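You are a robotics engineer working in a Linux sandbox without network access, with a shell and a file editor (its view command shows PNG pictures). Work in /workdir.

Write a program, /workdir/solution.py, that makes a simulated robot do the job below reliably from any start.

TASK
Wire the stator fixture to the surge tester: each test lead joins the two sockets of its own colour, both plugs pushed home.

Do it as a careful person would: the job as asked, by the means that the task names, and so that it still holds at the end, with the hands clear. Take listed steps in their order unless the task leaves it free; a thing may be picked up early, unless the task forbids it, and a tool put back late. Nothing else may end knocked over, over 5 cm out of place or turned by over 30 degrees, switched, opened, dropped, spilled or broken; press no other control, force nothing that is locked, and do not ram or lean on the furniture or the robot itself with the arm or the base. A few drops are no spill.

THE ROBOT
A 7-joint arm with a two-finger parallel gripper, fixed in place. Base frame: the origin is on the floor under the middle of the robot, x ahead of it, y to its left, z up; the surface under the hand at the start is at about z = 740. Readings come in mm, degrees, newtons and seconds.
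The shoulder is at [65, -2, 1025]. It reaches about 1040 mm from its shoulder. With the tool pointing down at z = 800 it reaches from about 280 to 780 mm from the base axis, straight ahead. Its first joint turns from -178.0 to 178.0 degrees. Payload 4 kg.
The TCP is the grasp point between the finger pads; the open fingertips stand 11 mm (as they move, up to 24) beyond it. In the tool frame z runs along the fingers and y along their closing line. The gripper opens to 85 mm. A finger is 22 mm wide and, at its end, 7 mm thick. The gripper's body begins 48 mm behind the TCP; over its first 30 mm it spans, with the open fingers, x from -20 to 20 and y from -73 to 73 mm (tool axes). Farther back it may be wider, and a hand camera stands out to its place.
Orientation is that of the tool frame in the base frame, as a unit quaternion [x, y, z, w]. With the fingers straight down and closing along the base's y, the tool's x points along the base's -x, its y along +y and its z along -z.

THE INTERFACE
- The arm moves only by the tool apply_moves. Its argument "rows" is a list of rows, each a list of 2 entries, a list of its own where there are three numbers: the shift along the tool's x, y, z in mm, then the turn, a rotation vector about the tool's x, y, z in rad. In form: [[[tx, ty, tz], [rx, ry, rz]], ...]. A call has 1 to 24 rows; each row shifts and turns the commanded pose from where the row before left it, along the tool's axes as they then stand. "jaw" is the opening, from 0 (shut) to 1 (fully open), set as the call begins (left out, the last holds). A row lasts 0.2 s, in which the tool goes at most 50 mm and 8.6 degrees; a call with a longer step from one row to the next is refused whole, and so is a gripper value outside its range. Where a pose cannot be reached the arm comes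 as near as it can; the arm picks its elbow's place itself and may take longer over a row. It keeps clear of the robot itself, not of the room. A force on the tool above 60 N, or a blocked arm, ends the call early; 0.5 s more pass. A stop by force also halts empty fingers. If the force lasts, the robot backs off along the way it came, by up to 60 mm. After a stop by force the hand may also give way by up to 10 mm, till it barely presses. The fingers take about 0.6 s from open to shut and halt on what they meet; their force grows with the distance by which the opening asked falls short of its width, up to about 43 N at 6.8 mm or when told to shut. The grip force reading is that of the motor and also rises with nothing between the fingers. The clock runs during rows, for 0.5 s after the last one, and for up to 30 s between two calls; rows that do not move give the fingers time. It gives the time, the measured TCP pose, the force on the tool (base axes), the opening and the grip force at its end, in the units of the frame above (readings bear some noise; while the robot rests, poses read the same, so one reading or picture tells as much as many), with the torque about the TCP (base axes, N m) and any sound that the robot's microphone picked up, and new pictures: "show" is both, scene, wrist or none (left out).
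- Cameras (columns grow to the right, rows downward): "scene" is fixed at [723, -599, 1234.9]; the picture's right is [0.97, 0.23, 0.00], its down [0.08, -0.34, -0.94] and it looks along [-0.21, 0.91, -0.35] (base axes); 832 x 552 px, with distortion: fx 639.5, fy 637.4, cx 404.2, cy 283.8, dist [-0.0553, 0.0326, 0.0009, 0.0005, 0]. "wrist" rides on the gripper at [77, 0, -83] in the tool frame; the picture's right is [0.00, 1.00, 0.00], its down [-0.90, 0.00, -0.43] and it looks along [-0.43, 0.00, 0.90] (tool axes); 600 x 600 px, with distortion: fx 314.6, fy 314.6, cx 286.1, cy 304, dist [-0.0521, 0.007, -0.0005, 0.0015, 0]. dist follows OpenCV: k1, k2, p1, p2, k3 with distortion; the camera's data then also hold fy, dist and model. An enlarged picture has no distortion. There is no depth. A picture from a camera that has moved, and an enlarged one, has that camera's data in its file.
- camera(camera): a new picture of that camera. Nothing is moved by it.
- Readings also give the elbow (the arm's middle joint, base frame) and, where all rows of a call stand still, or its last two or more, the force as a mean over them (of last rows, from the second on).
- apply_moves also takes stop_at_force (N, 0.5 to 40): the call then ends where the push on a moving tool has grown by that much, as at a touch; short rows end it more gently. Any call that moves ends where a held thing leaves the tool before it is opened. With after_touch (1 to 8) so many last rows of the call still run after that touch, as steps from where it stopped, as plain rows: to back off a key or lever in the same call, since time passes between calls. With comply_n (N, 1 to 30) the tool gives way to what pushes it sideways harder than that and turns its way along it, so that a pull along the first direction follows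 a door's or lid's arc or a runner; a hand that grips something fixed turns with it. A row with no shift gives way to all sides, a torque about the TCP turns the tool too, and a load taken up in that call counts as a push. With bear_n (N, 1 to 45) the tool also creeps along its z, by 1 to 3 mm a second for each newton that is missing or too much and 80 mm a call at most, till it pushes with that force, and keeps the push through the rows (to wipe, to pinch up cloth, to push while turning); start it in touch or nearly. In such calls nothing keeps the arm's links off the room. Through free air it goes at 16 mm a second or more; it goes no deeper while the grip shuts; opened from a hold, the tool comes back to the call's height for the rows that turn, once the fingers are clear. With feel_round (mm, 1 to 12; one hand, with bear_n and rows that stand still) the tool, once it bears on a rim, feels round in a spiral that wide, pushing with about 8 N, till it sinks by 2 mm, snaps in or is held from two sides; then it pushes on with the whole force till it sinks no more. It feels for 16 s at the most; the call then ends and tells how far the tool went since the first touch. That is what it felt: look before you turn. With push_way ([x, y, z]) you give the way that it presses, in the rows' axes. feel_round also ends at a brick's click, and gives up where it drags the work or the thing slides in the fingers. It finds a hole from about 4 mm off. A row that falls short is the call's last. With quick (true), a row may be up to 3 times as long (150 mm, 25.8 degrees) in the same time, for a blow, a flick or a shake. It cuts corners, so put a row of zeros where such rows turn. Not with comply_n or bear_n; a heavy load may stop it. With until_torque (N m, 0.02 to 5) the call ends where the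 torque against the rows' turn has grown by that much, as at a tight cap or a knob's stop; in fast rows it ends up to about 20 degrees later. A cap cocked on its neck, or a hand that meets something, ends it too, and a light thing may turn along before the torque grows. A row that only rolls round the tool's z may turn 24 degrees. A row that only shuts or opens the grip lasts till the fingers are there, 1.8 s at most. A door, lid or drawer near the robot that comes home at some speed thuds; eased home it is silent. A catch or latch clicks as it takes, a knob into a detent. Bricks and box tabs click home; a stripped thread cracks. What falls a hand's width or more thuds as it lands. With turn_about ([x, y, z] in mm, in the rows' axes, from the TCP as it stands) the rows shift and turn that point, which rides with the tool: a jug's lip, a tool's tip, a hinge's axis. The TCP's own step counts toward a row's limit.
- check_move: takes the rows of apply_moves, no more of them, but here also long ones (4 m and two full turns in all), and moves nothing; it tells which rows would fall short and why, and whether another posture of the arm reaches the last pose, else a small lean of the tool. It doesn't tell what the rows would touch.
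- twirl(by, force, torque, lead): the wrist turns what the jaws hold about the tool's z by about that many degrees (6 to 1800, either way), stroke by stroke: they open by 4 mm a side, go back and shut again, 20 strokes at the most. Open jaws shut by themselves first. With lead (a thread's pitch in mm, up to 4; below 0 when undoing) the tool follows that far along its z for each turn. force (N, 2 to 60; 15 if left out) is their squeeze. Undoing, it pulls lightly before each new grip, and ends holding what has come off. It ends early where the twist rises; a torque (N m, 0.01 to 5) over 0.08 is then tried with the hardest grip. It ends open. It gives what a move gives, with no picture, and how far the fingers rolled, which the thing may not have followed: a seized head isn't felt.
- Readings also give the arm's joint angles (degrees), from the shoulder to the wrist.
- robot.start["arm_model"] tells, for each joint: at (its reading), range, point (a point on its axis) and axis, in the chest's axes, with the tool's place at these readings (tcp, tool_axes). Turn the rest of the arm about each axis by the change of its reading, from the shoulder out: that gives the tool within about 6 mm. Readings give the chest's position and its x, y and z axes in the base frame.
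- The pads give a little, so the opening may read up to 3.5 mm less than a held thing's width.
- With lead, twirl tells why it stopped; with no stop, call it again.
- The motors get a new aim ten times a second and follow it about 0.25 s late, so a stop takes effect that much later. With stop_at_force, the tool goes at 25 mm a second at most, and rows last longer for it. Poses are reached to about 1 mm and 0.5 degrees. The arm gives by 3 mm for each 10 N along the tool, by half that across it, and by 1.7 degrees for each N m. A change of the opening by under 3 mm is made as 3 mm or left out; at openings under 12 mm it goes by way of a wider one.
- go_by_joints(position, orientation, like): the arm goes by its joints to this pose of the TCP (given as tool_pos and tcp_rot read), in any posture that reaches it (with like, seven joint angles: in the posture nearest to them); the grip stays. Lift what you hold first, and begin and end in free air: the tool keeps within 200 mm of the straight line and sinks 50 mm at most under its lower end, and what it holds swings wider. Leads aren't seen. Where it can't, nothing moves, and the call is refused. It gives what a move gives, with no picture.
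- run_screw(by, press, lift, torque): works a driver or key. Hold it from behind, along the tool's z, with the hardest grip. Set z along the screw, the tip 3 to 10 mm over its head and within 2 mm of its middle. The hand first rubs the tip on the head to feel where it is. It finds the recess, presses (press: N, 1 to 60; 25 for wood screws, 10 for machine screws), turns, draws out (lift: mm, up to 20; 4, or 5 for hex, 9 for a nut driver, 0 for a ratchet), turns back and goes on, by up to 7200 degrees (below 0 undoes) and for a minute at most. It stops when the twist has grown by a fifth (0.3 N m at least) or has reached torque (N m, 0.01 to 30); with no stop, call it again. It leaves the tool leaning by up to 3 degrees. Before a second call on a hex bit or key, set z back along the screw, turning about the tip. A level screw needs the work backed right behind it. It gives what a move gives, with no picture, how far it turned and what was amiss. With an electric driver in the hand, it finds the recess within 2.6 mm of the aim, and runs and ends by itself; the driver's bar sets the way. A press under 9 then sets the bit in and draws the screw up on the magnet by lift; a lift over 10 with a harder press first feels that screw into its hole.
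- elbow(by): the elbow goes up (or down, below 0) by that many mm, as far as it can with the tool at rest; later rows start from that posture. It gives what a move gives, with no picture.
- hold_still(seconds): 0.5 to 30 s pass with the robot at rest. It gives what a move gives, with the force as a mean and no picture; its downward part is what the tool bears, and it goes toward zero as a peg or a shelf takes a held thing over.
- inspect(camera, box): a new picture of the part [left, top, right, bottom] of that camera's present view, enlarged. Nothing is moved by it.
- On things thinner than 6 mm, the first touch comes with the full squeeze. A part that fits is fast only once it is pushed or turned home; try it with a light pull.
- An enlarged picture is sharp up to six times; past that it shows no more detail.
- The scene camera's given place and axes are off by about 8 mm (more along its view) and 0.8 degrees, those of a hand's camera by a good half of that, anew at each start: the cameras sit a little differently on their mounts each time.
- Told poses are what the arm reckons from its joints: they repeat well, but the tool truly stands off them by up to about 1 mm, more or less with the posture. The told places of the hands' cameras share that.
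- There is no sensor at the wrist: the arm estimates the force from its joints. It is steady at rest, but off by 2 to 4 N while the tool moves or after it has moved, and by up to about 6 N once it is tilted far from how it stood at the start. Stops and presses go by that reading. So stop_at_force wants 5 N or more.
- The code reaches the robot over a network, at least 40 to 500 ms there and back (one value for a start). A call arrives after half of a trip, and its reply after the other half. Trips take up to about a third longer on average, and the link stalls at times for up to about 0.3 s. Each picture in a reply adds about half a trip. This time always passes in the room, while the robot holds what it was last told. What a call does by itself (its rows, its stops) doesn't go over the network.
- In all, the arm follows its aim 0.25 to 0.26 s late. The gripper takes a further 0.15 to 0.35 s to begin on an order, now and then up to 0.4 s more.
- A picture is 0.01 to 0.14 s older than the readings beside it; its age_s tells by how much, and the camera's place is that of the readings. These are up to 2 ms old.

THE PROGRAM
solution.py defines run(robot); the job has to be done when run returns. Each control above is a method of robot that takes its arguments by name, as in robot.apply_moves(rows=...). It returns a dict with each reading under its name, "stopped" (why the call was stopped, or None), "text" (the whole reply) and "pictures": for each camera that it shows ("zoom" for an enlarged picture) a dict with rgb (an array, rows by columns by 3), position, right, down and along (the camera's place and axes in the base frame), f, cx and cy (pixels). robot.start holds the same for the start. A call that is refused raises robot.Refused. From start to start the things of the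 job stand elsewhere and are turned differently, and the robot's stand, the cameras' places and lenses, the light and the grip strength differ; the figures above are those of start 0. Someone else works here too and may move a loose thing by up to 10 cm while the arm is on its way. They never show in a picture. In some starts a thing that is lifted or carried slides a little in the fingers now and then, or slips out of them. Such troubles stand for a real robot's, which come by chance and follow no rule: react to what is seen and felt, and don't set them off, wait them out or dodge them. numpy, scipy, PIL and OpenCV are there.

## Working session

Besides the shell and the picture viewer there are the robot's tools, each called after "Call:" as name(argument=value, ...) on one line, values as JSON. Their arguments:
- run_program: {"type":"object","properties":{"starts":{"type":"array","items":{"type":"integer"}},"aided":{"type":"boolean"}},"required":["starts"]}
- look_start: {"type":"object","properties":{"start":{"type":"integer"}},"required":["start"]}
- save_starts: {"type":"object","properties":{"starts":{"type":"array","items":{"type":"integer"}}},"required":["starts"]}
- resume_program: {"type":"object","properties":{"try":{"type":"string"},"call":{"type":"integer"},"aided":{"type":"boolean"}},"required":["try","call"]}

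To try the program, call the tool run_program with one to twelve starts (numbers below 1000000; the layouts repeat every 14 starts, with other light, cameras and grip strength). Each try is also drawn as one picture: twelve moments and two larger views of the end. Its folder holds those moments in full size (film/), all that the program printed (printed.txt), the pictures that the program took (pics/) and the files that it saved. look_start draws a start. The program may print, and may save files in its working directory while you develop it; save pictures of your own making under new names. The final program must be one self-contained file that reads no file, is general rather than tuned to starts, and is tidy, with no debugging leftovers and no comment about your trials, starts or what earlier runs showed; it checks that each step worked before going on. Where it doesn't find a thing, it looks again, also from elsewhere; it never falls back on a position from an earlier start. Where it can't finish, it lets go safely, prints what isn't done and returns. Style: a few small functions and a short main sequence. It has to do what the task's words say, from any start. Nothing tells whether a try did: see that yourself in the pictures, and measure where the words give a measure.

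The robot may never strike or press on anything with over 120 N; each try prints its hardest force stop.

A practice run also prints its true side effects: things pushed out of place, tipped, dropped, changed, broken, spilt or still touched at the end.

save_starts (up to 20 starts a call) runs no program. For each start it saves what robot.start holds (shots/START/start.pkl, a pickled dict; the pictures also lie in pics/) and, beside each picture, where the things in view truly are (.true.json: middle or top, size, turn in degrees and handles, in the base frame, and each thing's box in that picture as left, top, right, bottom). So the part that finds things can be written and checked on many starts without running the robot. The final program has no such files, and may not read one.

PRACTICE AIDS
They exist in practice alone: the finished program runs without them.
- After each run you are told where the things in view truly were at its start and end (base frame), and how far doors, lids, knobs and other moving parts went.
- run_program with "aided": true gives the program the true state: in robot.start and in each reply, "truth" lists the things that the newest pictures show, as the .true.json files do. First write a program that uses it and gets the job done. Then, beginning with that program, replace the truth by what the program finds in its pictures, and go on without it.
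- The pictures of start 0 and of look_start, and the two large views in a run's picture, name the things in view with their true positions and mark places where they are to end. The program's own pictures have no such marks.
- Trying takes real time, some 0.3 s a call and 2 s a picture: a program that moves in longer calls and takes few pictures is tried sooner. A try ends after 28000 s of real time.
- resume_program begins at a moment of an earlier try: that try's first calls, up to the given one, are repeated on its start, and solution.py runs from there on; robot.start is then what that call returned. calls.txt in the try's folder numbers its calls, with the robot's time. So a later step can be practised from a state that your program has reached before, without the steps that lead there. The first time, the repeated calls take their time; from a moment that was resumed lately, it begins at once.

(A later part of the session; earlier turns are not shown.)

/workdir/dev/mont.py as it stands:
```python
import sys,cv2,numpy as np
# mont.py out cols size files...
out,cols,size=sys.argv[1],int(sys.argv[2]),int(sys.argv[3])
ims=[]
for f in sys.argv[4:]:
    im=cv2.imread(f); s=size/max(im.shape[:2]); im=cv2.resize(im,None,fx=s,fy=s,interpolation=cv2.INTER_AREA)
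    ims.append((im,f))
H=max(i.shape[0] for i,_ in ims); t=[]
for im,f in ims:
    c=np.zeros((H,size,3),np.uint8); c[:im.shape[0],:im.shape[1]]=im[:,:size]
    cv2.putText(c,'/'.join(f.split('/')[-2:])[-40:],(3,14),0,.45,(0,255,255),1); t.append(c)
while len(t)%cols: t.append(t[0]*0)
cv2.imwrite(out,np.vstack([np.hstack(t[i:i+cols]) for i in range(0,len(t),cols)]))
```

```bash
cd /workdir && grep -v "push <\|look_over\|PIC\|locate" runs/013_start7/log.txt | cut -c1-200 | head -150
```

```text
   2.7 c3   elbow None -136.82 [87.00 35.90 110.80 112.60 -58.40 78.60 -98.30]
   7.5 c3 travel -> None J [87, 36, 111, 113, -58, 79, -98]
   7.5 c4 survey  ->  J 
  12.1 c7   elbow None -87.69 [107.30 58.40 109.70 118.10 -78.30 93.00 -84.90]
  13.8 c7 travel -> None J [107, 58, 110, 118, -78, 93, -85]
  17.9 c10 travel -> None J [83, 60, 115, 122, -76, 85, -107]
  22.6 c13 travel -> None J [46, 63, 102, 99, -83, 83, -122]
  27.5 c16 travel -> None J [91, 64, 111, 114, -81, 86, -112]
  27.5 c17 choose   red [<523.5 296.3 746.4|0.0 -0.0 51.5>(1.31, 0.94) <476.8 334.0 746.4|-0.0 -0.0 51.1>(1.32, 0.92)] -> [<476.8 334.0 746.4|-0.0 -0.0 51.1>(1.32, 0.92) T] J 
  31.4 c19 travel -> None J [85, 60, 105, 110, -81, 88, -99]
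  34.3 c21   fit <-1.5 -1.0 -0.1|-0.0 0.0 -2.9> [0.81, 0.54]
  34.3 c21   fit <-3.6 -1.5 0.0|-0.0 0.0 -2.8> [0.52, 0.25]
  34.3 c21   fit <-3.3 1.1 -0.0|0.0 -0.0 4.6> [0.25, 0.33]
  41.9 c27 pick   red <476.8 334.0 746.4|-0.0 -0.0 51.1>(1.32, 0.92) T -> <-14.1 -0.8 29.5|-179.6 -25.1 179.9> J [81, 78, 86, 120, -107, 81, -87]
  44.4 c29   fit <-0.0 -0.3 0.5|-0.0 -0.0 -0.0> [0.71, 1.0, 1.0, 1.0, 1.0]
  44.4 c29 carry   red T -> None J 
  46.5 c31   fit <-0.9 0.5 -0.2|-0.0 2.2 0.3> [0.54, 0.35, 0.0]
  46.5 c31   fit <0.0 0.4 0.5|0.0 -0.0 0.0> [0.29]
  51.5 c35 line_up   red T <-14.1 -0.8 29.5|-179.6 -25.1 179.9> -> [<471.2 456.5 788.1|-0.0 -0.0 44.9> <-13.2 0.5 29.3|-179.9 -27.2 179.7>] J [94, 78, 91, 111, -103, 74, -115]
  62.2 c46   HEARD snap
  63.2 c46 push_home  <471.2 456.5 788.1|-0.0 -0.0 44.9> <-13.2 0.5 29.3|-179.9 -27.2 179.7> -> None J 
  69.5 c51 travel -> None J [84, 60, 107, 112, -80, 82, -113]
  69.5 c52 choose   red [<533.5 287.4 746.4|0.0 -0.0 4.1>(1.39, 0.94)] -> [<533.5 287.4 746.4|0.0 -0.0 4.1>(1.39, 0.94) F] J 
  73.5 c54 travel -> None J [87, 70, 111, 103, -76, 82, -154]
  74.9 c56   fit <-1.1 -0.2 -0.1|-0.0 -0.0 -1.9> [0.81, 0.52]
  74.9 c56   fit <-2.5 -1.9 0.0|-0.0 -0.1 -5.0> [0.42, 0.31]
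  74.9 c56   fit <-3.6 0.6 -0.0|0.0 -0.0 5.0> [0.31, 0.31]
  81.8 c61 pick   red <533.5 287.4 746.4|0.0 -0.0 4.1>(1.39, 0.94) F -> <-14.3 0.9 29.0|-179.8 -24.9 179.7> J [86, 87, 94, 113, -99, 71, -147]
  84.5 c63   fit <-0.8 1.6 0.7|-0.0 -0.0 -0.3> [1.0, 0.75, 1.0, 1.0, 1.0]
  84.5 c63 carry   red F -> None J 
  86.6 c65   fit <-0.9 0.5 -0.7|-0.0 2.4 -0.1> [0.52, 0.31, 0.02]
  86.6 c65   fit <0.0 0.3 0.6|-0.0 -0.0 0.0> [0.29]
  91.6 c69 line_up   red F <-14.3 0.9 29.0|-179.8 -24.9 179.7> -> [<662.3 245.4 787.9|-0.0 -0.0 35.9> <-13.2 0.5 29.3|179.9 -27.4 -179.8>] J [59, 77, 89, 102, -105, 81, -98]
 101.9 c80   HEARD snap
 102.9 c80 push_home  <662.3 245.4 787.9|-0.0 -0.0 35.9> <-13.2 0.5 29.3|179.9 -27.4 -179.8> -> None J 
 110.1 c85 travel -> None J [47, 68, 99, 77, -88, 85, -136]
 113.2 c88 travel -> None J [58, 64, 106, 106, -83, 86, -118]
 113.2 c89 choose   black [<604.2 140.0 746.5|-0.0 -0.0 36.9>(1.35, 0.56) <640.2 92.3 746.5|0.0 0.0 36.7>(1.33, 0.58)] -> [<640.2 92.3 746.5|0.0 0.0 36.7>(1.33, 0.58) F] J 
 116.7 c91 travel -> None J [45, 60, 96, 96, -84, 92, -90]
 118.1 c93   fit <-2.3 0.4 -0.1|-0.0 0.0 0.4> [0.62, 0.25]
 118.1 c93   fit <-3.6 -2.3 0.0|-0.0 -0.1 -7.3> [0.42, 0.33]
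 118.1 c93   fit <0.1 1.8 -0.0|-0.0 0.0 -1.0> [0.29, 0.0]
 118.1 c93   fit <-0.5 -3.6 -0.0|0.0 0.0 -3.6> [0.23, 0.23]
 118.1 c93   fit <3.1 3.8 -0.0|-0.0 -0.0 5.2> [0.12, 0.4]
 122.9 c96 pick   black <640.2 92.3 746.5|0.0 0.0 36.7>(1.33, 0.58) F -> <-13.5 -0.3 29.1|179.9 -24.6 -179.9> J [43, 76, 82, 106, -104, 83, -78]
 125.1 c98   fit <-0.4 0.8 0.8|-0.0 -0.0 -0.0> [1.0, 0.81, 1.0, 1.0, 0.71]
 125.1 c98 carry   black F -> None J 
 127.2 c100   fit <0.4 0.4 0.6|0.0 2.2 0.1> [0.35, 0.42, 0.0]
 127.2 c100   fit <0.0 0.1 0.4|0.0 -0.0 -0.0> [0.29]
 132.2 c104 line_up   black F <-13.5 -0.3 29.1|179.9 -24.6 -179.9> -> [<725.7 158.0 788.0|-0.0 -0.0 36.2> <-14.0 0.4 28.8|-179.9 -27.2 179.9>] J [44, 75, 83, 92, -102, 80, -93]
 145.6 c118   HEARD snap
 146.6 c118 push_home  <725.7 158.0 788.0|-0.0 -0.0 36.2> <-14.0 0.4 28.8|-179.9 -27.2 179.9> -> None J 
 152.8 c123 travel -> None J [65, 62, 107, 110, -81, 84, -115]
 152.8 c124 choose   black [<598.2 189.9 746.5|-0.0 -0.0 68.2>(1.39, 0.58)] -> [<598.2 189.9 746.5|-0.0 -0.0 68.2>(1.39, 0.58) T] J 
 156.7 c126 travel -> None J [48, 57, 89, 91, -80, 97, -71]
 158.1 c128   fit <-2.5 -0.6 -0.0|0.0 -0.0 2.0> [0.62, 0.25]
 158.1 c128   fit <-1.2 -3.1 0.0|0.0 0.0 -6.2> [0.27, 0.33]
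 158.1 c128   fit <1.8 -3.5 -0.0|0.0 -0.0 -2.3> [0.19, 0.06]
 158.1 c128   fit <-1.8 2.2 -0.0|-0.0 -0.0 9.7> [0.25, 0.27]
 158.1 c128   fit <-0.6 1.3 0.0|0.0 0.0 2.8> [0.12, 0.27]
 164.9 c133 pick   black <598.2 189.9 746.5|-0.0 -0.0 68.2>(1.39, 0.58) T -> <-14.4 0.3 29.0|179.8 -24.9 180.0> J [43, 73, 75, 98, -95, 88, -53]
 167.9 c135   fit <-0.4 -0.1 0.7|0.0 -0.0 -0.1> [0.81, 1.0, 1.0, 0.73, 1.0]
 167.9 c135 carry   black T -> None J 
 170.0 c137   fit <0.4 0.8 -1.0|-0.0 1.9 0.5> [0.38, 0.4, 0.08]
 170.0 c137   fit <0.0 -0.2 0.3|0.0 -0.0 0.0> [0.35]
 175.0 c141 line_up   black T <-14.4 0.3 29.0|179.8 -24.9 180.0> -> [<547.6 379.5 788.2|0.0 -0.0 45.0> <-14.4 0.8 30.0|-179.8 -26.9 179.4>] J [79, 72, 85, 109, -101, 73, -101]
 186.8 c153   HEARD snap
 187.8 c153 push_home  <547.6 379.5 788.2|0.0 -0.0 45.0> <-14.4 0.8 30.0|-179.8 -26.9 179.4> -> None J 
 195.4 c158 travel -> None J [91, 52, 91, 103, -77, 89, -75]
 195.4 c159 choose   green [<389.1 456.4 746.4|-0.0 -0.0 46.1>(1.44, 0.92) <347.5 500.0 746.4|-0.0 -0.0 46.5>(1.4, 0.9)] -> [<389.1 456.4 746.4|-0.0 -0.0 46.1>(1.44, 0.92) T] J 
 198.8 c161 travel -> None J [106, 62, 104, 106, -79, 79, -128]
 200.4 c163   fit <-0.3 0.7 -0.1|-0.0 -0.0 -1.7> [0.75, 0.62]
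 200.4 c163   fit <-3.9 -1.2 -0.0|0.0 0.0 -1.8> [0.52, 0.25]
 200.4 c163   fit <-3.1 -0.4 -0.1|-0.0 -0.1 -1.7> [0.44, 0.04]
 207.3 c168 pick   green <389.1 456.4 746.4|-0.0 -0.0 46.1>(1.44, 0.92) T -> <-14.0 0.6 29.1|179.9 -24.9 -179.9> J [103, 79, 86, 115, -104, 69, -117]
 210.5 c170   fit <0.8 -0.6 0.1|0.0 -0.0 0.5> [0.81, 1.0, 1.0, 0.83, 0.73]
 210.5 c170 carry   green T -> None J 
 212.7 c172   fit <-1.1 0.5 -0.4|-0.0 1.6 -0.2> [0.48, 0.33, 0.04]
 212.7 c172   fit <0.0 -0.2 0.5|-0.0 -0.0 0.0> [0.29]
 217.7 c176 line_up   green T <-14.0 0.6 29.1|179.9 -24.9 -179.9> -> [<574.4 354.7 788.4|0.0 -0.0 45.5> <-12.8 0.5 29.0|179.9 -26.6 -179.8>] J [74, 73, 85, 107, -102, 76, -97]
 230.0 c189   HEARD snap
 231.0 c189 push_home  <574.4 354.7 788.4|0.0 -0.0 45.5> <-12.8 0.5 29.0|179.9 -26.6 -179.8> -> None J 
 238.9 c194 travel -> None J [96, 54, 92, 100, -79, 92, -76]
 238.9 c195 choose   green [<352.7 476.7 746.4|0.0 -0.0 99.9>(1.38, 0.94)] -> [<352.7 476.7 746.4|0.0 -0.0 99.9>(1.38, 0.94) F] J 
 241.9 c197 travel -> None J [91, 54, 90, 97, -79, 92, -75]
 243.5 c199   fit <-1.5 0.2 -0.2|-0.0 0.0 -2.0> [0.77, 0.56]
 243.5 c199   fit <-5.1 -0.3 -0.0|0.0 0.0 -2.1> [0.52, 0.25]
 243.5 c199   fit <-2.6 0.6 -0.0|-0.0 -0.0 5.6> [0.33, 0.29]
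 251.5 c205 pick   green <352.7 476.7 746.4|0.0 -0.0 99.9>(1.38, 0.94) F -> <-14.5 0.0 29.6|-179.6 -24.7 179.8> J [87, 71, 76, 106, -98, 83, -60]
 256.5 c207   fit <-0.5 0.6 1.2|-0.0 -0.0 -0.3> [1.0, 0.81, 1.0, 0.73, 0.83]
 256.5 c207 carry   green F -> None J 
 258.6 c209   fit <0.4 0.6 -0.9|-0.0 0.4 -0.3> [0.5, 0.35, 0.17]
 258.6 c209   fit <-0.0 0.3 0.5|0.0 0.0 -0.0> [0.25]
 263.6 c213 line_up   green F <-14.5 0.0 29.6|-179.6 -24.7 179.8> -> [<704.1 186.7 788.4|-0.0 -0.0 36.0> <-14.5 0.6 30.6|179.9 -25.4 -179.7>] J [48, 73, 82, 94, -99, 77, -96]
 275.0 c225   HEARD snap
 276.0 c225 push_home  <704.1 186.7 788.4|-0.0 -0.0 36.0> <-14.5 0.6 30.6|179.9 -25.4 -179.7> -> None J 
 283.3 c230 travel -> None J [38, 65, 95, 79, -84, 82, -134]
 283.3 c231 choose   yellow [<772.6 24.9 746.4|-0.0 -0.0 29.0>(1.49, 0.94) <742.5 76.8 746.4|0.0 0.0 29.3>(1.51, 0.9)] -> [<742.5 76.8 746.4|0.0 0.0 29.3>(1.51, 0.9) F] J 
 286.0 c233 travel -> None J [36, 62, 89, 77, -86, 87, -109]
 287.4 c235   fit <0.1 -0.0 -0.2|-0.0 0.0 -0.2> [0.81, 0.48]
 287.4 c235   fit <-4.6 -2.5 0.0|-0.0 0.1 -6.3> [0.31, 0.38]
 287.4 c235   fit <-2.1 0.0 -0.0|-0.0 -0.0 -1.1> [0.29, 0.33]
 295.9 c241 pick   yellow <742.5 76.8 746.4|0.0 0.0 29.3>(1.51, 0.9) F -> <-14.1 0.5 28.9|-179.8 -25.1 179.6> J [36, 77, 78, 87, -102, 75, -96]
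 298.4 c243   fit <0.3 0.2 -0.3|-0.0 -0.0 -0.0> [1.0, 0.83, 0.73, 0.81, 0.81]
 298.4 c243 carry   yellow F -> None J 
 301.4 c245   fit <-0.5 0.3 -0.2|0.0 3.4 0.3> [0.5, 0.35, 0.12]
 301.4 c245   fit <0.0 -0.1 0.5|0.0 0.0 -0.0> [0.27]
 307.2 c249 line_up   yellow F <-14.1 0.5 28.9|-179.8 -25.1 179.6> -> [<683.2 215.8 788.1|-0.0 -0.0 35.9> <-13.5 0.3 28.9|-179.8 -28.4 179.6>] J [53, 72, 81, 100, -102, 75, -93]
 319.5 c262   HEARD snap
 320.6 c262 push_home  <683.2 215.8 788.1|-0.0 -0.0 35.9> <-13.5 0.3 28.9|-179.8 -28.4 179.6> -> None J 
 327.4 c267 travel -> None J [38, 65, 94, 79, -84, 81, -135]
 327.4 c268 choose   yellow [<769.8 17.0 746.5|-0.0 0.0 -7.3>(1.44, 0.94)] -> [<769.8 17.0 746.5|-0.0 0.0 -7.3>(1.44, 0.94) T] J 
 329.6 c270 travel -> None J [38, 67, 95, 74, -82, 79, -148]
 331.3 c272   fit <0.2 -0.2 -0.2|-0.0 -0.0 -1.9> [0.83, 0.5]
 331.3 c272   fit <-6.7 -0.6 -0.0|0.0 0.0 -1.9> [0.5, 0.25]
 331.3 c272   fit <-0.5 2.0 -0.0|-0.0 -0.0 5.1> [0.29, 0.35]
 339.2 c278 pick   yellow <769.8 17.0 746.5|-0.0 0.0 -7.3>(1.44, 0.94) T -> <-13.8 -1.1 29.4|-179.7 -24.9 180.0> J [40, 82, 85, 84, -97, 66, -140]
 344.5 c280   fit <1.6 -1.7 0.0|-0.0 -0.0 1.0> [0.83, 0.73, 1.0, 0.83, 0.81]
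 344.5 c280 carry   yellow T -> None J 
 346.6 c282   fit <-0.0 1.1 0.0|-0.0 2.4 -0.0> [0.5, 0.33, 0.1]
 346.6 c282   fit <-0.0 0.1 0.3|0.0 0.0 -0.0> [0.35]
 351.7 c286 line_up   yellow T <-13.8 -1.1 29.4|-179.7 -24.9 180.0> -> [<499.1 430.1 788.3|0.0 -0.0 46.5> <-13.8 1.1 29.4|180.0 -27.4 -180.0>] J [89, 73, 86, 112, -103, 71, -106]
 363.7 c298   HEARD snap
 364.7 c298 push_home  <499.1 430.1 788.3|0.0 -0.0 46.5> <-13.8 1.1 29.4|180.0 -27.4 -180.0> -> None J 
 373.3 c303 travel -> None J [101, 64, 96, 85, -83, 81, -131]
 373.3 c304 choose   blue [<385.4 603.3 746.5|-0.0 -0.0 53.1>(1.38, 0.81) <337.1 638.9 746.5|-0.0 0.0 52.5>(1.38, 0.79)] -> [<385.4 603.3 746.5|-0.0 -0.0 53.1>(1.38, 0.81) T] J 
 376.4 c306 travel -> None J [102, 66, 97, 81, -82, 79, -144]
 377.8 c308   fit <0.8 0.1 -0.1|-0.0 -0.0 -0.3> [0.73, 0.69]
 377.8 c308   fit <-3.1 0.4 -0.0|0.0 0.0 -0.2> [0.52, 0.23]
 377.8 c308   fit <-2.6 0.7 -0.1|-0.0 -0.1 -0.0> [0.44, 0.12]
 386.1 c314 pick   blue <385.4 603.3 746.5|-0.0 -0.0 53.1>(1.38, 0.81) T -> <-14.4 -0.1 28.9|-179.8 -24.9 179.7> J [102, 81, 85, 90, -99, 67, -134]
 386.1 c315   STOP apply_moves stopped in row 5: the held thing left the tool; the commanded pose is now the measured one [-1.50 1.50 -1.40] [384.00 553.20 841.80]
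 387.8 c315 carry SETBACK the arm was held up <384.0 553.2 841.8|180.0 25.2 -127.2> [101.00 74.20 89.90 92.90 -92.60 71.50 -132.30] 0.00
 392.7 c319 travel -> None J [101, 63, 95, 85, -82, 80, -131]
 392.7 c320 choose   blue [<336.9 638.9 746.5|-0.0 -0.0 53.6>(1.38, 0.83) <385.0 607.1 746.5|-0.0 -0.0 55.0>(1.35, 0.79)] -> [<385.0 607.1 746.5|-0.0 -0.0 55.0>(1.35, 0.79) T] J 
 395.1 c322 travel -> None J [101, 66, 96, 80, -82, 80, -143]
 396.7 c324   fit <-0.8 0.1 -0.1|-0.0 -0.0 2.2> [0.73, 0.69]
 396.7 c324   fit <-3.3 1.0 -0.0|0.0 -0.0 2.4> [0.52, 0.23]
 404.5 c330 pick   blue <385.0 607.1 746.5|-0.0 -0.0 55.0>(1.35, 0.79) T -> <-14.2 1.5 29.0|-179.8 -25.3 179.8> J [101, 81, 84, 90, -100, 66, -131]
 404.5 c331   STOP apply_moves stopped in row 14: the held thing left the tool; the commanded pose is now the measured one [0.40 0.20 -0.20] [481.30 358.10 873.60]
 404.5 c331   HEARD thud
 408.2 c331 carry SETBACK the arm was held up <481.3 358.1 873.6|180.0 24.9 -133.1> [85.20 66.50 93.00 109.20 -90.80 77.50 -105.70] 0.00
 414.9 c335 travel -> None J [99, 62, 91, 81, -86, 86, -110]
 418.1 c338 travel -> None J [101, 64, 96, 84, -84, 81, -132]
 418.1 c339 choose   blue [<339.7 518.9 746.4|-0.0 -0.0 95.3>(1.24, 0.81)] -> [<339.7 518.9 746.4|-0.0 -0.0 95.3>(1.24, 0.81) T] J 
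 420.9 c341 travel -> None J [95, 57, 91, 94, -82, 90, -86]
 422.7 c343   fit <-0.9 -1.2 -0.1|-0.0 -0.0 -0.3> [0.75, 0.6]
 422.7 c343   fit <-5.9 4.4 0.0|0.0 -0.0 9.0> [0.42, 0.35]
 422.7 c343   fit <-3.1 0.2 -0.1|-0.0 -0.1 -0.2> [0.42, 0.0]
 429.3 c348 pick   blue <339.7 518.9 746.4|-0.0 -0.0 95.3>(1.24, 0.81) T -> <-14.2 0.3 29.1|180.0 -24.9 179.9> J [92, 73, 77, 104, -100, 81, -71]
```

View /workdir/runs/013_start7/film.png

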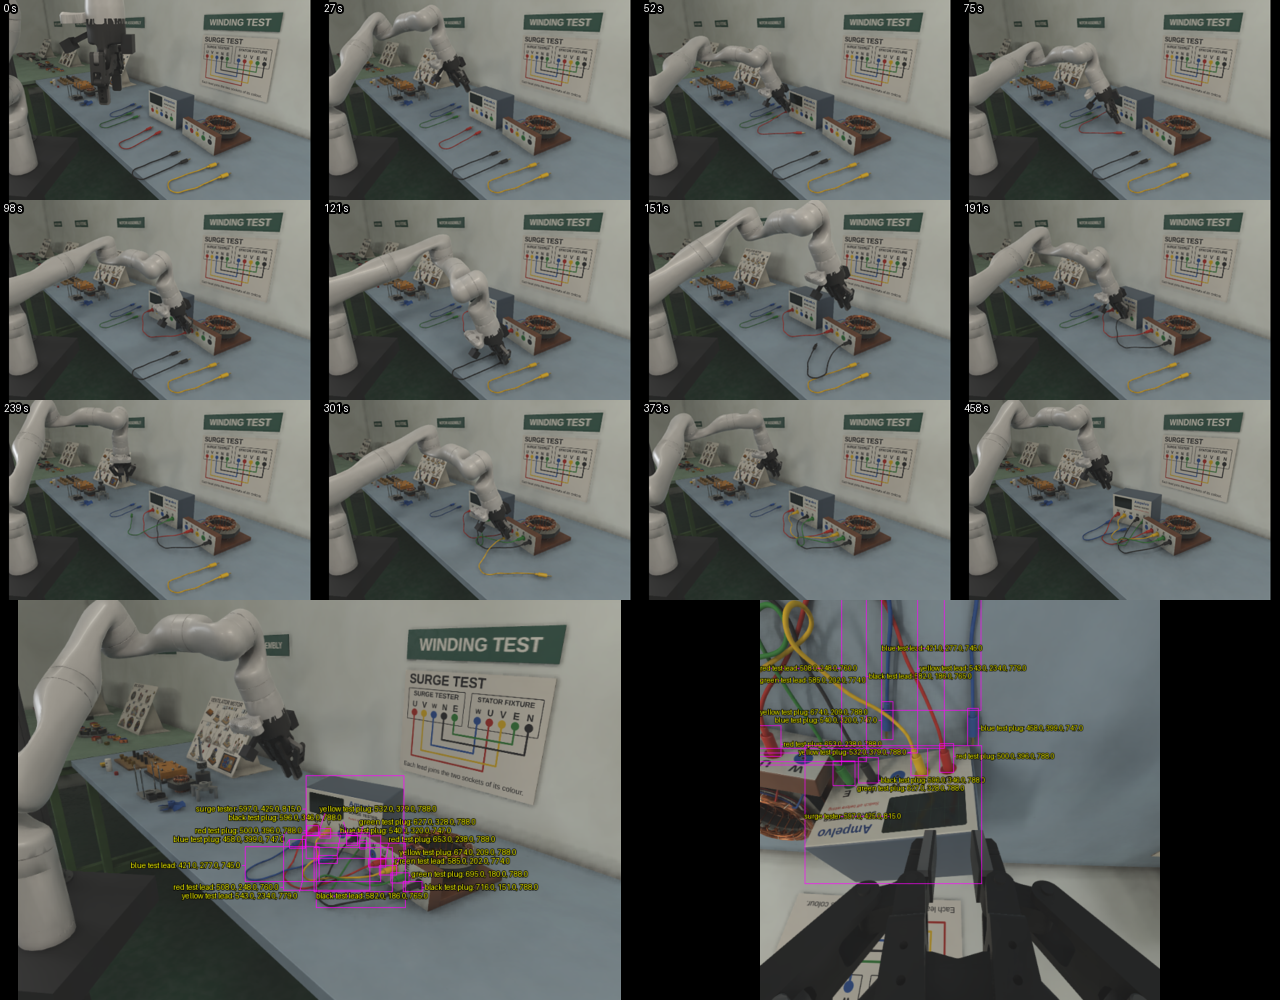

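```bash
cd /workdir && grep -v "push <\|PIC\|locate" runs/013_start7/log.txt | cut -c1-200 | tail -22; tail -8 runs/013_start7/printed.txt | cut -c1-300; cat > dev/push.py <<'E'
import sys,re
for d in sys.argv[1:]:
    row=[]
    for l in open(d+'/log.txt'):
        m=re.search(r'push <(\S+) (\S+) (\S+)\|(\S+) (\S+) (\S+)> \[(\S+), (\S+), (\S+)\] (\S+)',l)
        if 'line_up' in l and '->' in l: name=' '.join(l.split()[3:5])
        if m: row.append(m.groups())
        if 'push_home' in l:
            print(name,' '.join('%.1f:%.0f'%(float(r[0]),float(r[6])) for r in row[3:]),'| yz',row[-2][1:3],'pitch',row[-2][4],'Fyz',row[-2][7:9],'SETBACK' in l); row=[]
E
python dev/push.py runs/013_start7 runs/013_start0; python dev/mont.py v/a.png 4 450 $(ls runs/013_start7/*line_up.jpg | head -8)
```

```text
 418.1 c338 travel -> None J [101, 64, 96, 84, -84, 81, -132]
 418.1 c339 look_over   [384.99, 607.14, 746.45] -> {blue:[<339.7 518.9 746.4|-0.0 -0.0 95.3>(1.24, 0.81)]} J 
 418.1 c339 choose   blue [<339.7 518.9 746.4|-0.0 -0.0 95.3>(1.24, 0.81)] -> [<339.7 518.9 746.4|-0.0 -0.0 95.3>(1.24, 0.81) T] J 
 420.9 c341 travel -> None J [95, 57, 91, 94, -82, 90, -86]
 422.7 c343   fit <-0.9 -1.2 -0.1|-0.0 -0.0 -0.3> [0.75, 0.6]
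 422.7 c343   fit <-5.9 4.4 0.0|0.0 -0.0 9.0> [0.42, 0.35]
 422.7 c343   fit <-3.1 0.2 -0.1|-0.0 -0.1 -0.2> [0.42, 0.0]
 429.3 c348 pick   blue <339.7 518.9 746.4|-0.0 -0.0 95.3>(1.24, 0.81) T -> <-14.2 0.3 29.1|180.0 -24.9 179.9> J [92, 73, 77, 104, -100, 81, -71]
 432.3 c350   fit <-1.3 -5.9 0.0|-0.0 0.0 -0.4> [0.0, 0.0, 0.12, 0.04, 0.0]
 432.3 c350 carry SETBACK the panel is not where it was seen <480.7 358.1 873.7|179.8 25.2 -133.3> [85.20 65.50 92.10 109.60 -90.60 76.20 -105.40] 12.80
 438.4 c354 travel -> None J [97, 53, 89, 97, -78, 90, -78]
 438.4 c355 look_over   [339.73, 518.92, 746.43] -> {blue:[]} J 
 440.8 c357 travel -> None J [110, 51, 104, 119, -76, 83, -86]
 440.8 c358 look_over   [314.38, 428.92, 787.78] -> {blue:[<454.6 409.4 746.5|0.0 0.0 60.6>(1.42, 0.83)]} J 
 440.8 c358 choose   blue [<454.6 409.4 746.5|0.0 0.0 60.6>(1.42, 0.83)] -> [<454.6 409.4 746.5|0.0 0.0 60.6>(1.42, 0.83) T] J 
 443.5 c360 travel -> None J [89, 56, 97, 102, -80, 83, -103]
 444.9 c362   fit <0.3 -0.4 -0.1|-0.0 0.0 -0.2> [0.79, 0.58]
 444.9 c362   fit <-5.1 1.2 -0.0|0.0 -0.0 -0.1> [0.5, 0.23]
 444.9 c362   fit <-3.0 0.6 -0.0|-0.0 -0.0 -1.4> [0.31, 0.31]
 452.8 c368 pick   blue <454.6 409.4 746.5|0.0 0.0 60.6>(1.42, 0.83) T -> <-13.9 -0.2 29.5|179.8 -24.8 -180.0> J [85, 73, 80, 114, -104, 74, -88]
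 452.8 c369   STOP apply_moves stopped in row 6: the held thing left the tool; the commanded pose is now the measured one [-0.10 -0.90 -1.60] [468.00 367.20 861.40]
 454.6 c369 carry SETBACK the arm was held up <468.0 367.2 861.4|179.9 25.0 -128.9> [85.80 64.90 89.30 110.50 -91.30 75.00 -101.00] 0.00
blue: the arm was held up
blue: the arm was held up
blue: the panel is not where it was seen
blue: the arm was held up
Not done: the blue lead.
END done 8 sim 457.6 real 755
red T -9.7:3 -8.8:6 -5.5:5 -4.4:6 -3.6:7 -3.0:11 -2.7:13 1.7:9 | yz ('-0.2', '-0.0') pitch 0.4 Fyz ('-1.04', '-1.6') False
red F -10.6:4 -9.4:5 -6.4:1 -5.6:6 -4.5:9 -3.7:12 -2.9:16 0.9:10 | yz ('0.2', '-0.2') pitch 0.4 Fyz ('-1.91', '2.4') False
black F -11.2:4 -8.4:2 -6.3:3 -5.9:7 -5.3:8 -4.9:13 -4.7:15 -4.2:17 -2.5:19 -1.9:22 3.4:16 | yz ('-0.2', '-0.4') pitch 0.1 Fyz ('-4.68', '-5.2') False
black T -11.7:4 -9.2:5 -6.8:4 -5.3:5 -4.3:7 -3.8:10 -3.0:13 -1.5:14 2.8:9 | yz ('-0.4', '0.4') pitch 0.0 Fyz ('-4.67', '2.2') False
green T -9.7:3 -8.4:5 -5.1:4 -4.1:6 -3.5:8 -2.9:9 -2.2:12 -0.7:12 1.1:12 4.9:10 | yz ('-0.9', '-0.5') pitch 0.0 Fyz ('-0.38', '1.7') False
green F -9.7:2 -8.2:3 -7.1:4 -3.8:3 -3.2:6 -2.6:10 -2.2:13 -1.4:14 3.4:9 | yz ('-0.1', '-0.0') pitch 0.1 Fyz ('-4.57', '-1.4') False
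yellow F -10.4:5 -7.2:3 -6.8:5 -6.4:9 -5.9:12 -5.7:15 -5.4:20 -4.6:20 -1.7:21 3.2:16 | yz ('-0.2', '-0.4') pitch 0.0 Fyz ('-5.34', '-2.5') False
yellow T -11.0:5 -8.9:5 -6.5:3 -4.9:5 -4.3:8 -3.4:12 -2.8:14 0.0:12 1.4:13 | yz ('0.2', '-0.4') pitch 0.1 Fyz ('-5.49', '-1.4') False
red T -10.6:1 -9.7:4 -8.8:5 -4.9:4 -4.3:8 -3.5:11 -3.0:13 -2.1:16 1.9:9 | yz ('0.4', '0.1') pitch 0.3 Fyz ('0.38', '-2.7') False
red F -10.3:6 -9.6:9 -6.1:7 -5.9:10 -4.9:13 -4.0:16 -3.3:17 1.0:11 | yz ('0.3', '-0.5') pitch 0.4 Fyz ('0.35', '3.9') False
black F -10.8:5 -9.7:7 -6.7:5 -5.6:8 -5.0:9 -4.6:12 -3.6:14 -3.2:19 1.2:15 | yz ('-0.0', '0.1') pitch 0.3 Fyz ('-7.28', '-2.2') False
black T -11.0:4 -8.0:4 -6.9:3 -6.7:7 -5.9:9 -5.7:15 -5.1:17 -4.5:19 -4.4:23 -4.1:25 -1.9:26 2.8:18 | yz ('-0.5', '-0.3') pitch 0.1 Fyz ('-1.64', '-5.2') False
green T -10.8:3 -8.9:5 -7.3:5 -6.7:8 -3.3:4 -3.3:9 -3.2:14 -0.9:11 -0.7:13 3.9:11 | yz ('0.2', '-0.6') pitch 0.4 Fyz ('-0.01', '-0.6') False
green F -10.5:4 -8.7:5 -7.8:7 -4.3:5 -3.5:6 -3.0:10 -2.2:13 -1.7:15 2.5:10 | yz ('-0.0', '-0.2') pitch 0.3 Fyz ('-2.56', '2.0') False
yellow F -10.8:6 -7.6:5 -6.4:5 -6.3:7 -5.2:11 -5.0:13 -4.0:16 -3.6:18 0.7:15 | yz ('-0.2', '0.2') pitch 0.3 Fyz ('-2.12', '-1.2') False
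yellow T -10.6:4 -9.7:6 -6.3:4 -5.5:3 -5.4:6 -4.2:10 -3.7:12 -3.0:14 1.6:11 | yz ('-0.1', '-0.6') pitch 0.1 Fyz ('3.25', '2.3') False
```

View /workdir/v/a.png

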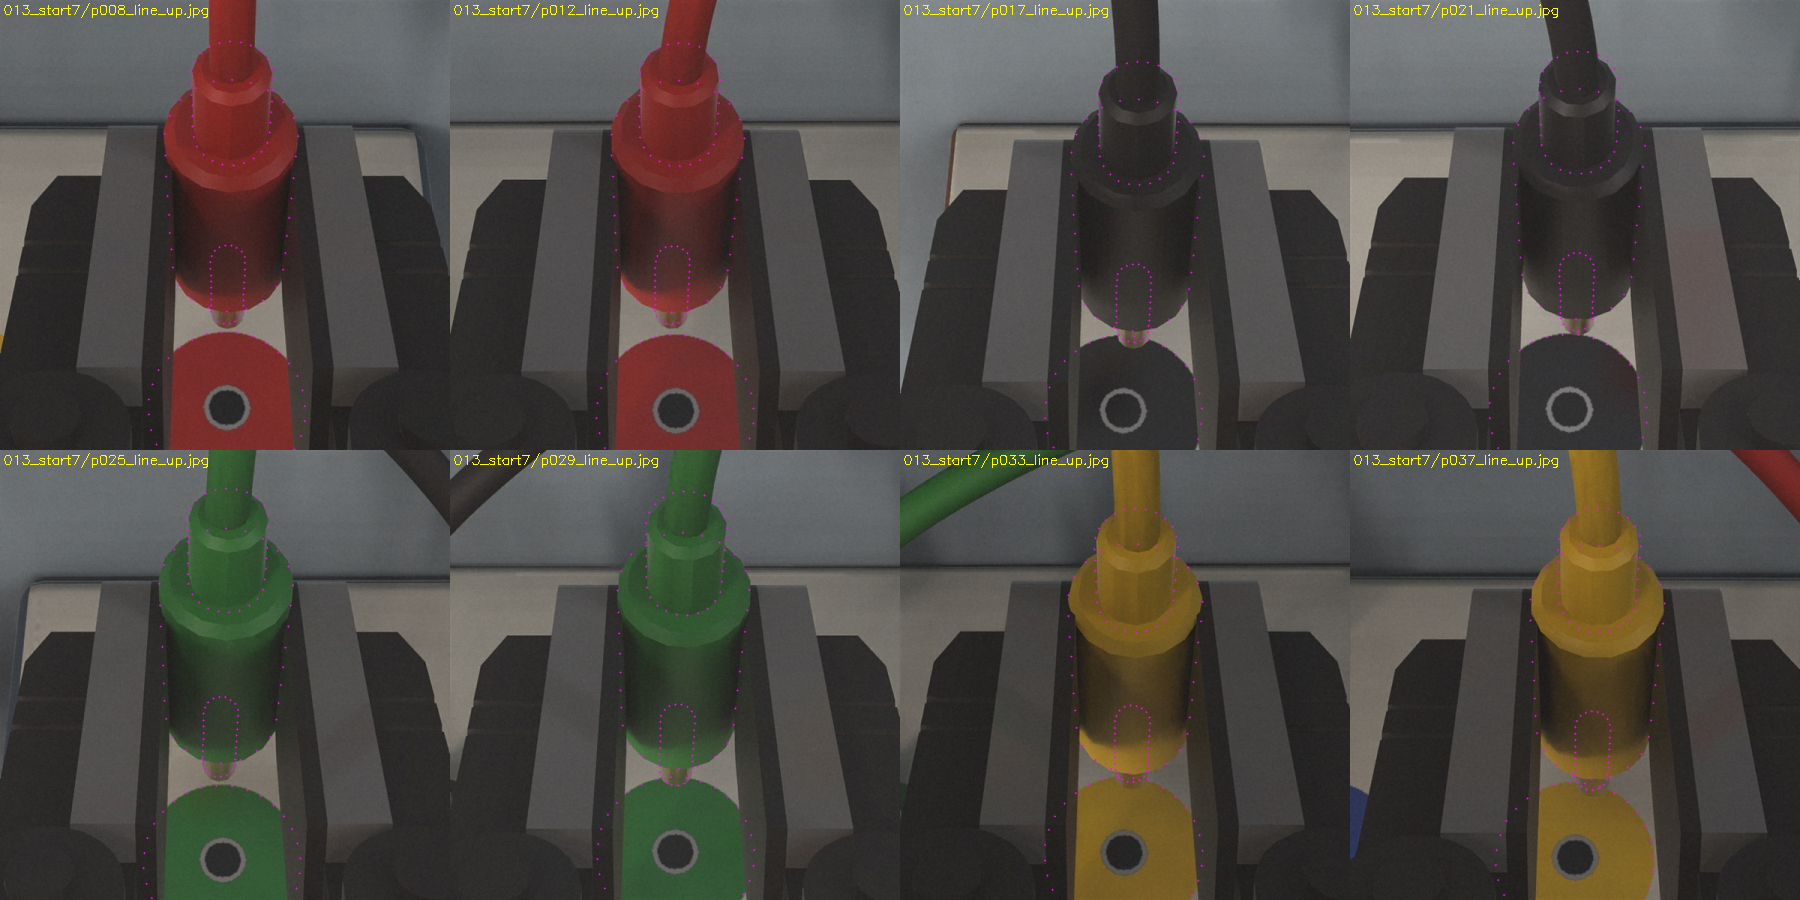

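```bash
cd /workdir && grep -v "push <\|PIC\|locate\|travel" runs/013_start0/log.txt | cut -c1-220 | tail -32; python dev/mont.py v/a.png 5 380 $(ls runs/013_start7/*.jpg | tail -15 | head -15); python dev/mont.py v/b.png 4 450 $(ls runs/013_start0/*.jpg | tail -8)
```

```text
 321.5 c272 look_over   [371.12, 339.47, 746.44] -> {blue:[<370.8 339.5 746.4|-0.0 -0.1 131.7>(1.43, 0.83) <404.5 383.2 746.5|-0.0 -0.1 130.9>(1.37, 0.79)] yellow:[]} J 
 321.5 c272 choose   blue [<370.8 339.5 746.4|-0.0 -0.1 131.7>(1.43, 0.83) <404.5 383.2 746.5|-0.0 -0.1 130.9>(1.37, 0.79)] -> [<404.5 383.2 746.5|-0.0 -0.1 130.9>(1.37, 0.79) T] J 
 325.5 c275   elbow None 142.68 [-3.30 56.50 -76.50 79.80 -148.10 -73.10 64.80]
 328.8 c277   fit <0.4 -0.6 -0.0|-0.0 0.0 -2.5> [0.4, 0.56]
 328.8 c277 pick SETBACK the plug is not where it was seen <420.9 364.9 822.0|-179.9 25.3 -48.8> [-2.80 66.90 -69.20 88.40 -138.90 -58.40 64.20] 21.50
 336.0 c282   elbow None -84.28 [-20.80 56.60 -72.50 74.30 -111.00 -65.00 -40.50]
 338.4 c283 look_over   [859.5, 144.47, 746.5] -> {blue:[] yellow:[<864.9 85.7 746.4|-0.0 0.1 5.6>(1.44, 0.94) <858.0 146.6 746.5|-0.0 0.1 8.5>(1.42, 0.94)]} J 
 338.4 c283 choose   yellow [<864.9 85.7 746.4|-0.0 0.1 5.6>(1.44, 0.94) <858.0 146.6 746.5|-0.0 0.1 8.5>(1.42, 0.94)] -> [<858.0 146.6 746.5|-0.0 0.1 8.5>(1.42, 0.94) F] J 
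 342.2 c287   fit <1.2 0.5 -0.2|-0.0 -0.0 2.4> [0.85, 0.52]
 342.2 c287   fit <-2.2 -3.8 0.0|0.0 0.0 -8.6> [0.42, 0.21]
 342.2 c287   fit <-3.2 -0.0 -0.1|-0.0 -0.1 1.9> [0.52, 0.25]
 348.8 c293 pick   yellow <858.0 146.6 746.5|-0.0 0.1 8.5>(1.42, 0.94) F -> <-14.8 -0.4 29.1|179.9 -24.7 -179.7> J [-8, 78, -62, 53, -102, -55, -36]
 352.0 c295   fit <1.5 -0.9 0.4|-0.0 -0.0 -0.7> [1.0, 0.83, 0.73, 0.83, 0.81]
 352.0 c295 carry   yellow F -> None J 
 353.9 c297   fit <-0.7 0.2 -0.3|-0.0 3.0 -0.2> [0.44, 0.42, 0.08]
 353.9 c297   fit <0.0 0.2 0.6|-0.0 0.0 -0.0> [0.27]
 356.4 c299 line_up   yellow F <-14.8 -0.4 29.1|179.9 -24.7 -179.7> -> [<685.4 291.9 787.9|-0.0 -0.0 48.4> <-14.0 0.2 29.0|179.9 -28.0 -179.8>] J [-17, 72, -72, 88, -99, -47, -22]
 366.2 c311   HEARD snap
 367.1 c311 push_home  <685.4 291.9 787.9|-0.0 -0.0 48.4> <-14.0 0.2 29.0|179.9 -28.0 -179.8> -> None J 
 373.1 c317 look_over   [864.88, 85.67, 746.45] -> {blue:[] yellow:[<811.8 99.9 746.5|0.0 0.0 -2.3>(1.47, 0.92)]} J 
 373.1 c317 choose   yellow [<811.8 99.9 746.5|0.0 0.0 -2.3>(1.47, 0.92)] -> [<811.8 99.9 746.5|0.0 0.0 -2.3>(1.47, 0.92) T] J 
 376.4 c321   fit <0.7 0.3 -0.1|0.0 0.0 -0.5> [0.75, 0.54]
 376.4 c321   fit <-5.0 -1.0 -0.0|-0.0 -0.0 -1.1> [0.5, 0.25]
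 376.4 c321   fit <-2.0 -1.5 -0.0|0.0 0.0 -0.2> [0.29, 0.33]
 383.4 c327 pick   yellow <811.8 99.9 746.5|0.0 0.0 -2.3>(1.47, 0.92) T -> <-14.4 -0.5 29.1|-179.9 -24.8 179.8> J [-14, 72, -58, 69, -98, -52, -56]
 388.6 c329   fit <-0.3 -0.4 1.2|-0.0 -0.0 -0.0> [0.81, 0.71, 1.0, 0.81, 0.81]
 388.6 c329 carry   yellow T -> None J 
 390.4 c331   fit <-1.9 -0.2 -0.7|-0.0 2.1 0.1> [0.56, 0.33, 0.15]
 390.4 c331   fit <0.0 0.2 0.2|-0.0 0.0 0.0> [0.29]
 393.8 c334 line_up   yellow T <-14.4 -0.5 29.1|-179.9 -24.8 179.8> -> [<462.4 465.9 788.0|-0.0 -0.0 45.3> <-12.4 -0.2 28.9|-179.9 -27.1 179.8>] J [13, 60, -64, 107, -84, -51, -80]
 403.3 c346   HEARD snap
 404.2 c346 push_home  <462.4 465.9 788.0|-0.0 -0.0 45.3> <-12.4 -0.2 28.9|-179.9 -27.1 179.8> -> None J 
```

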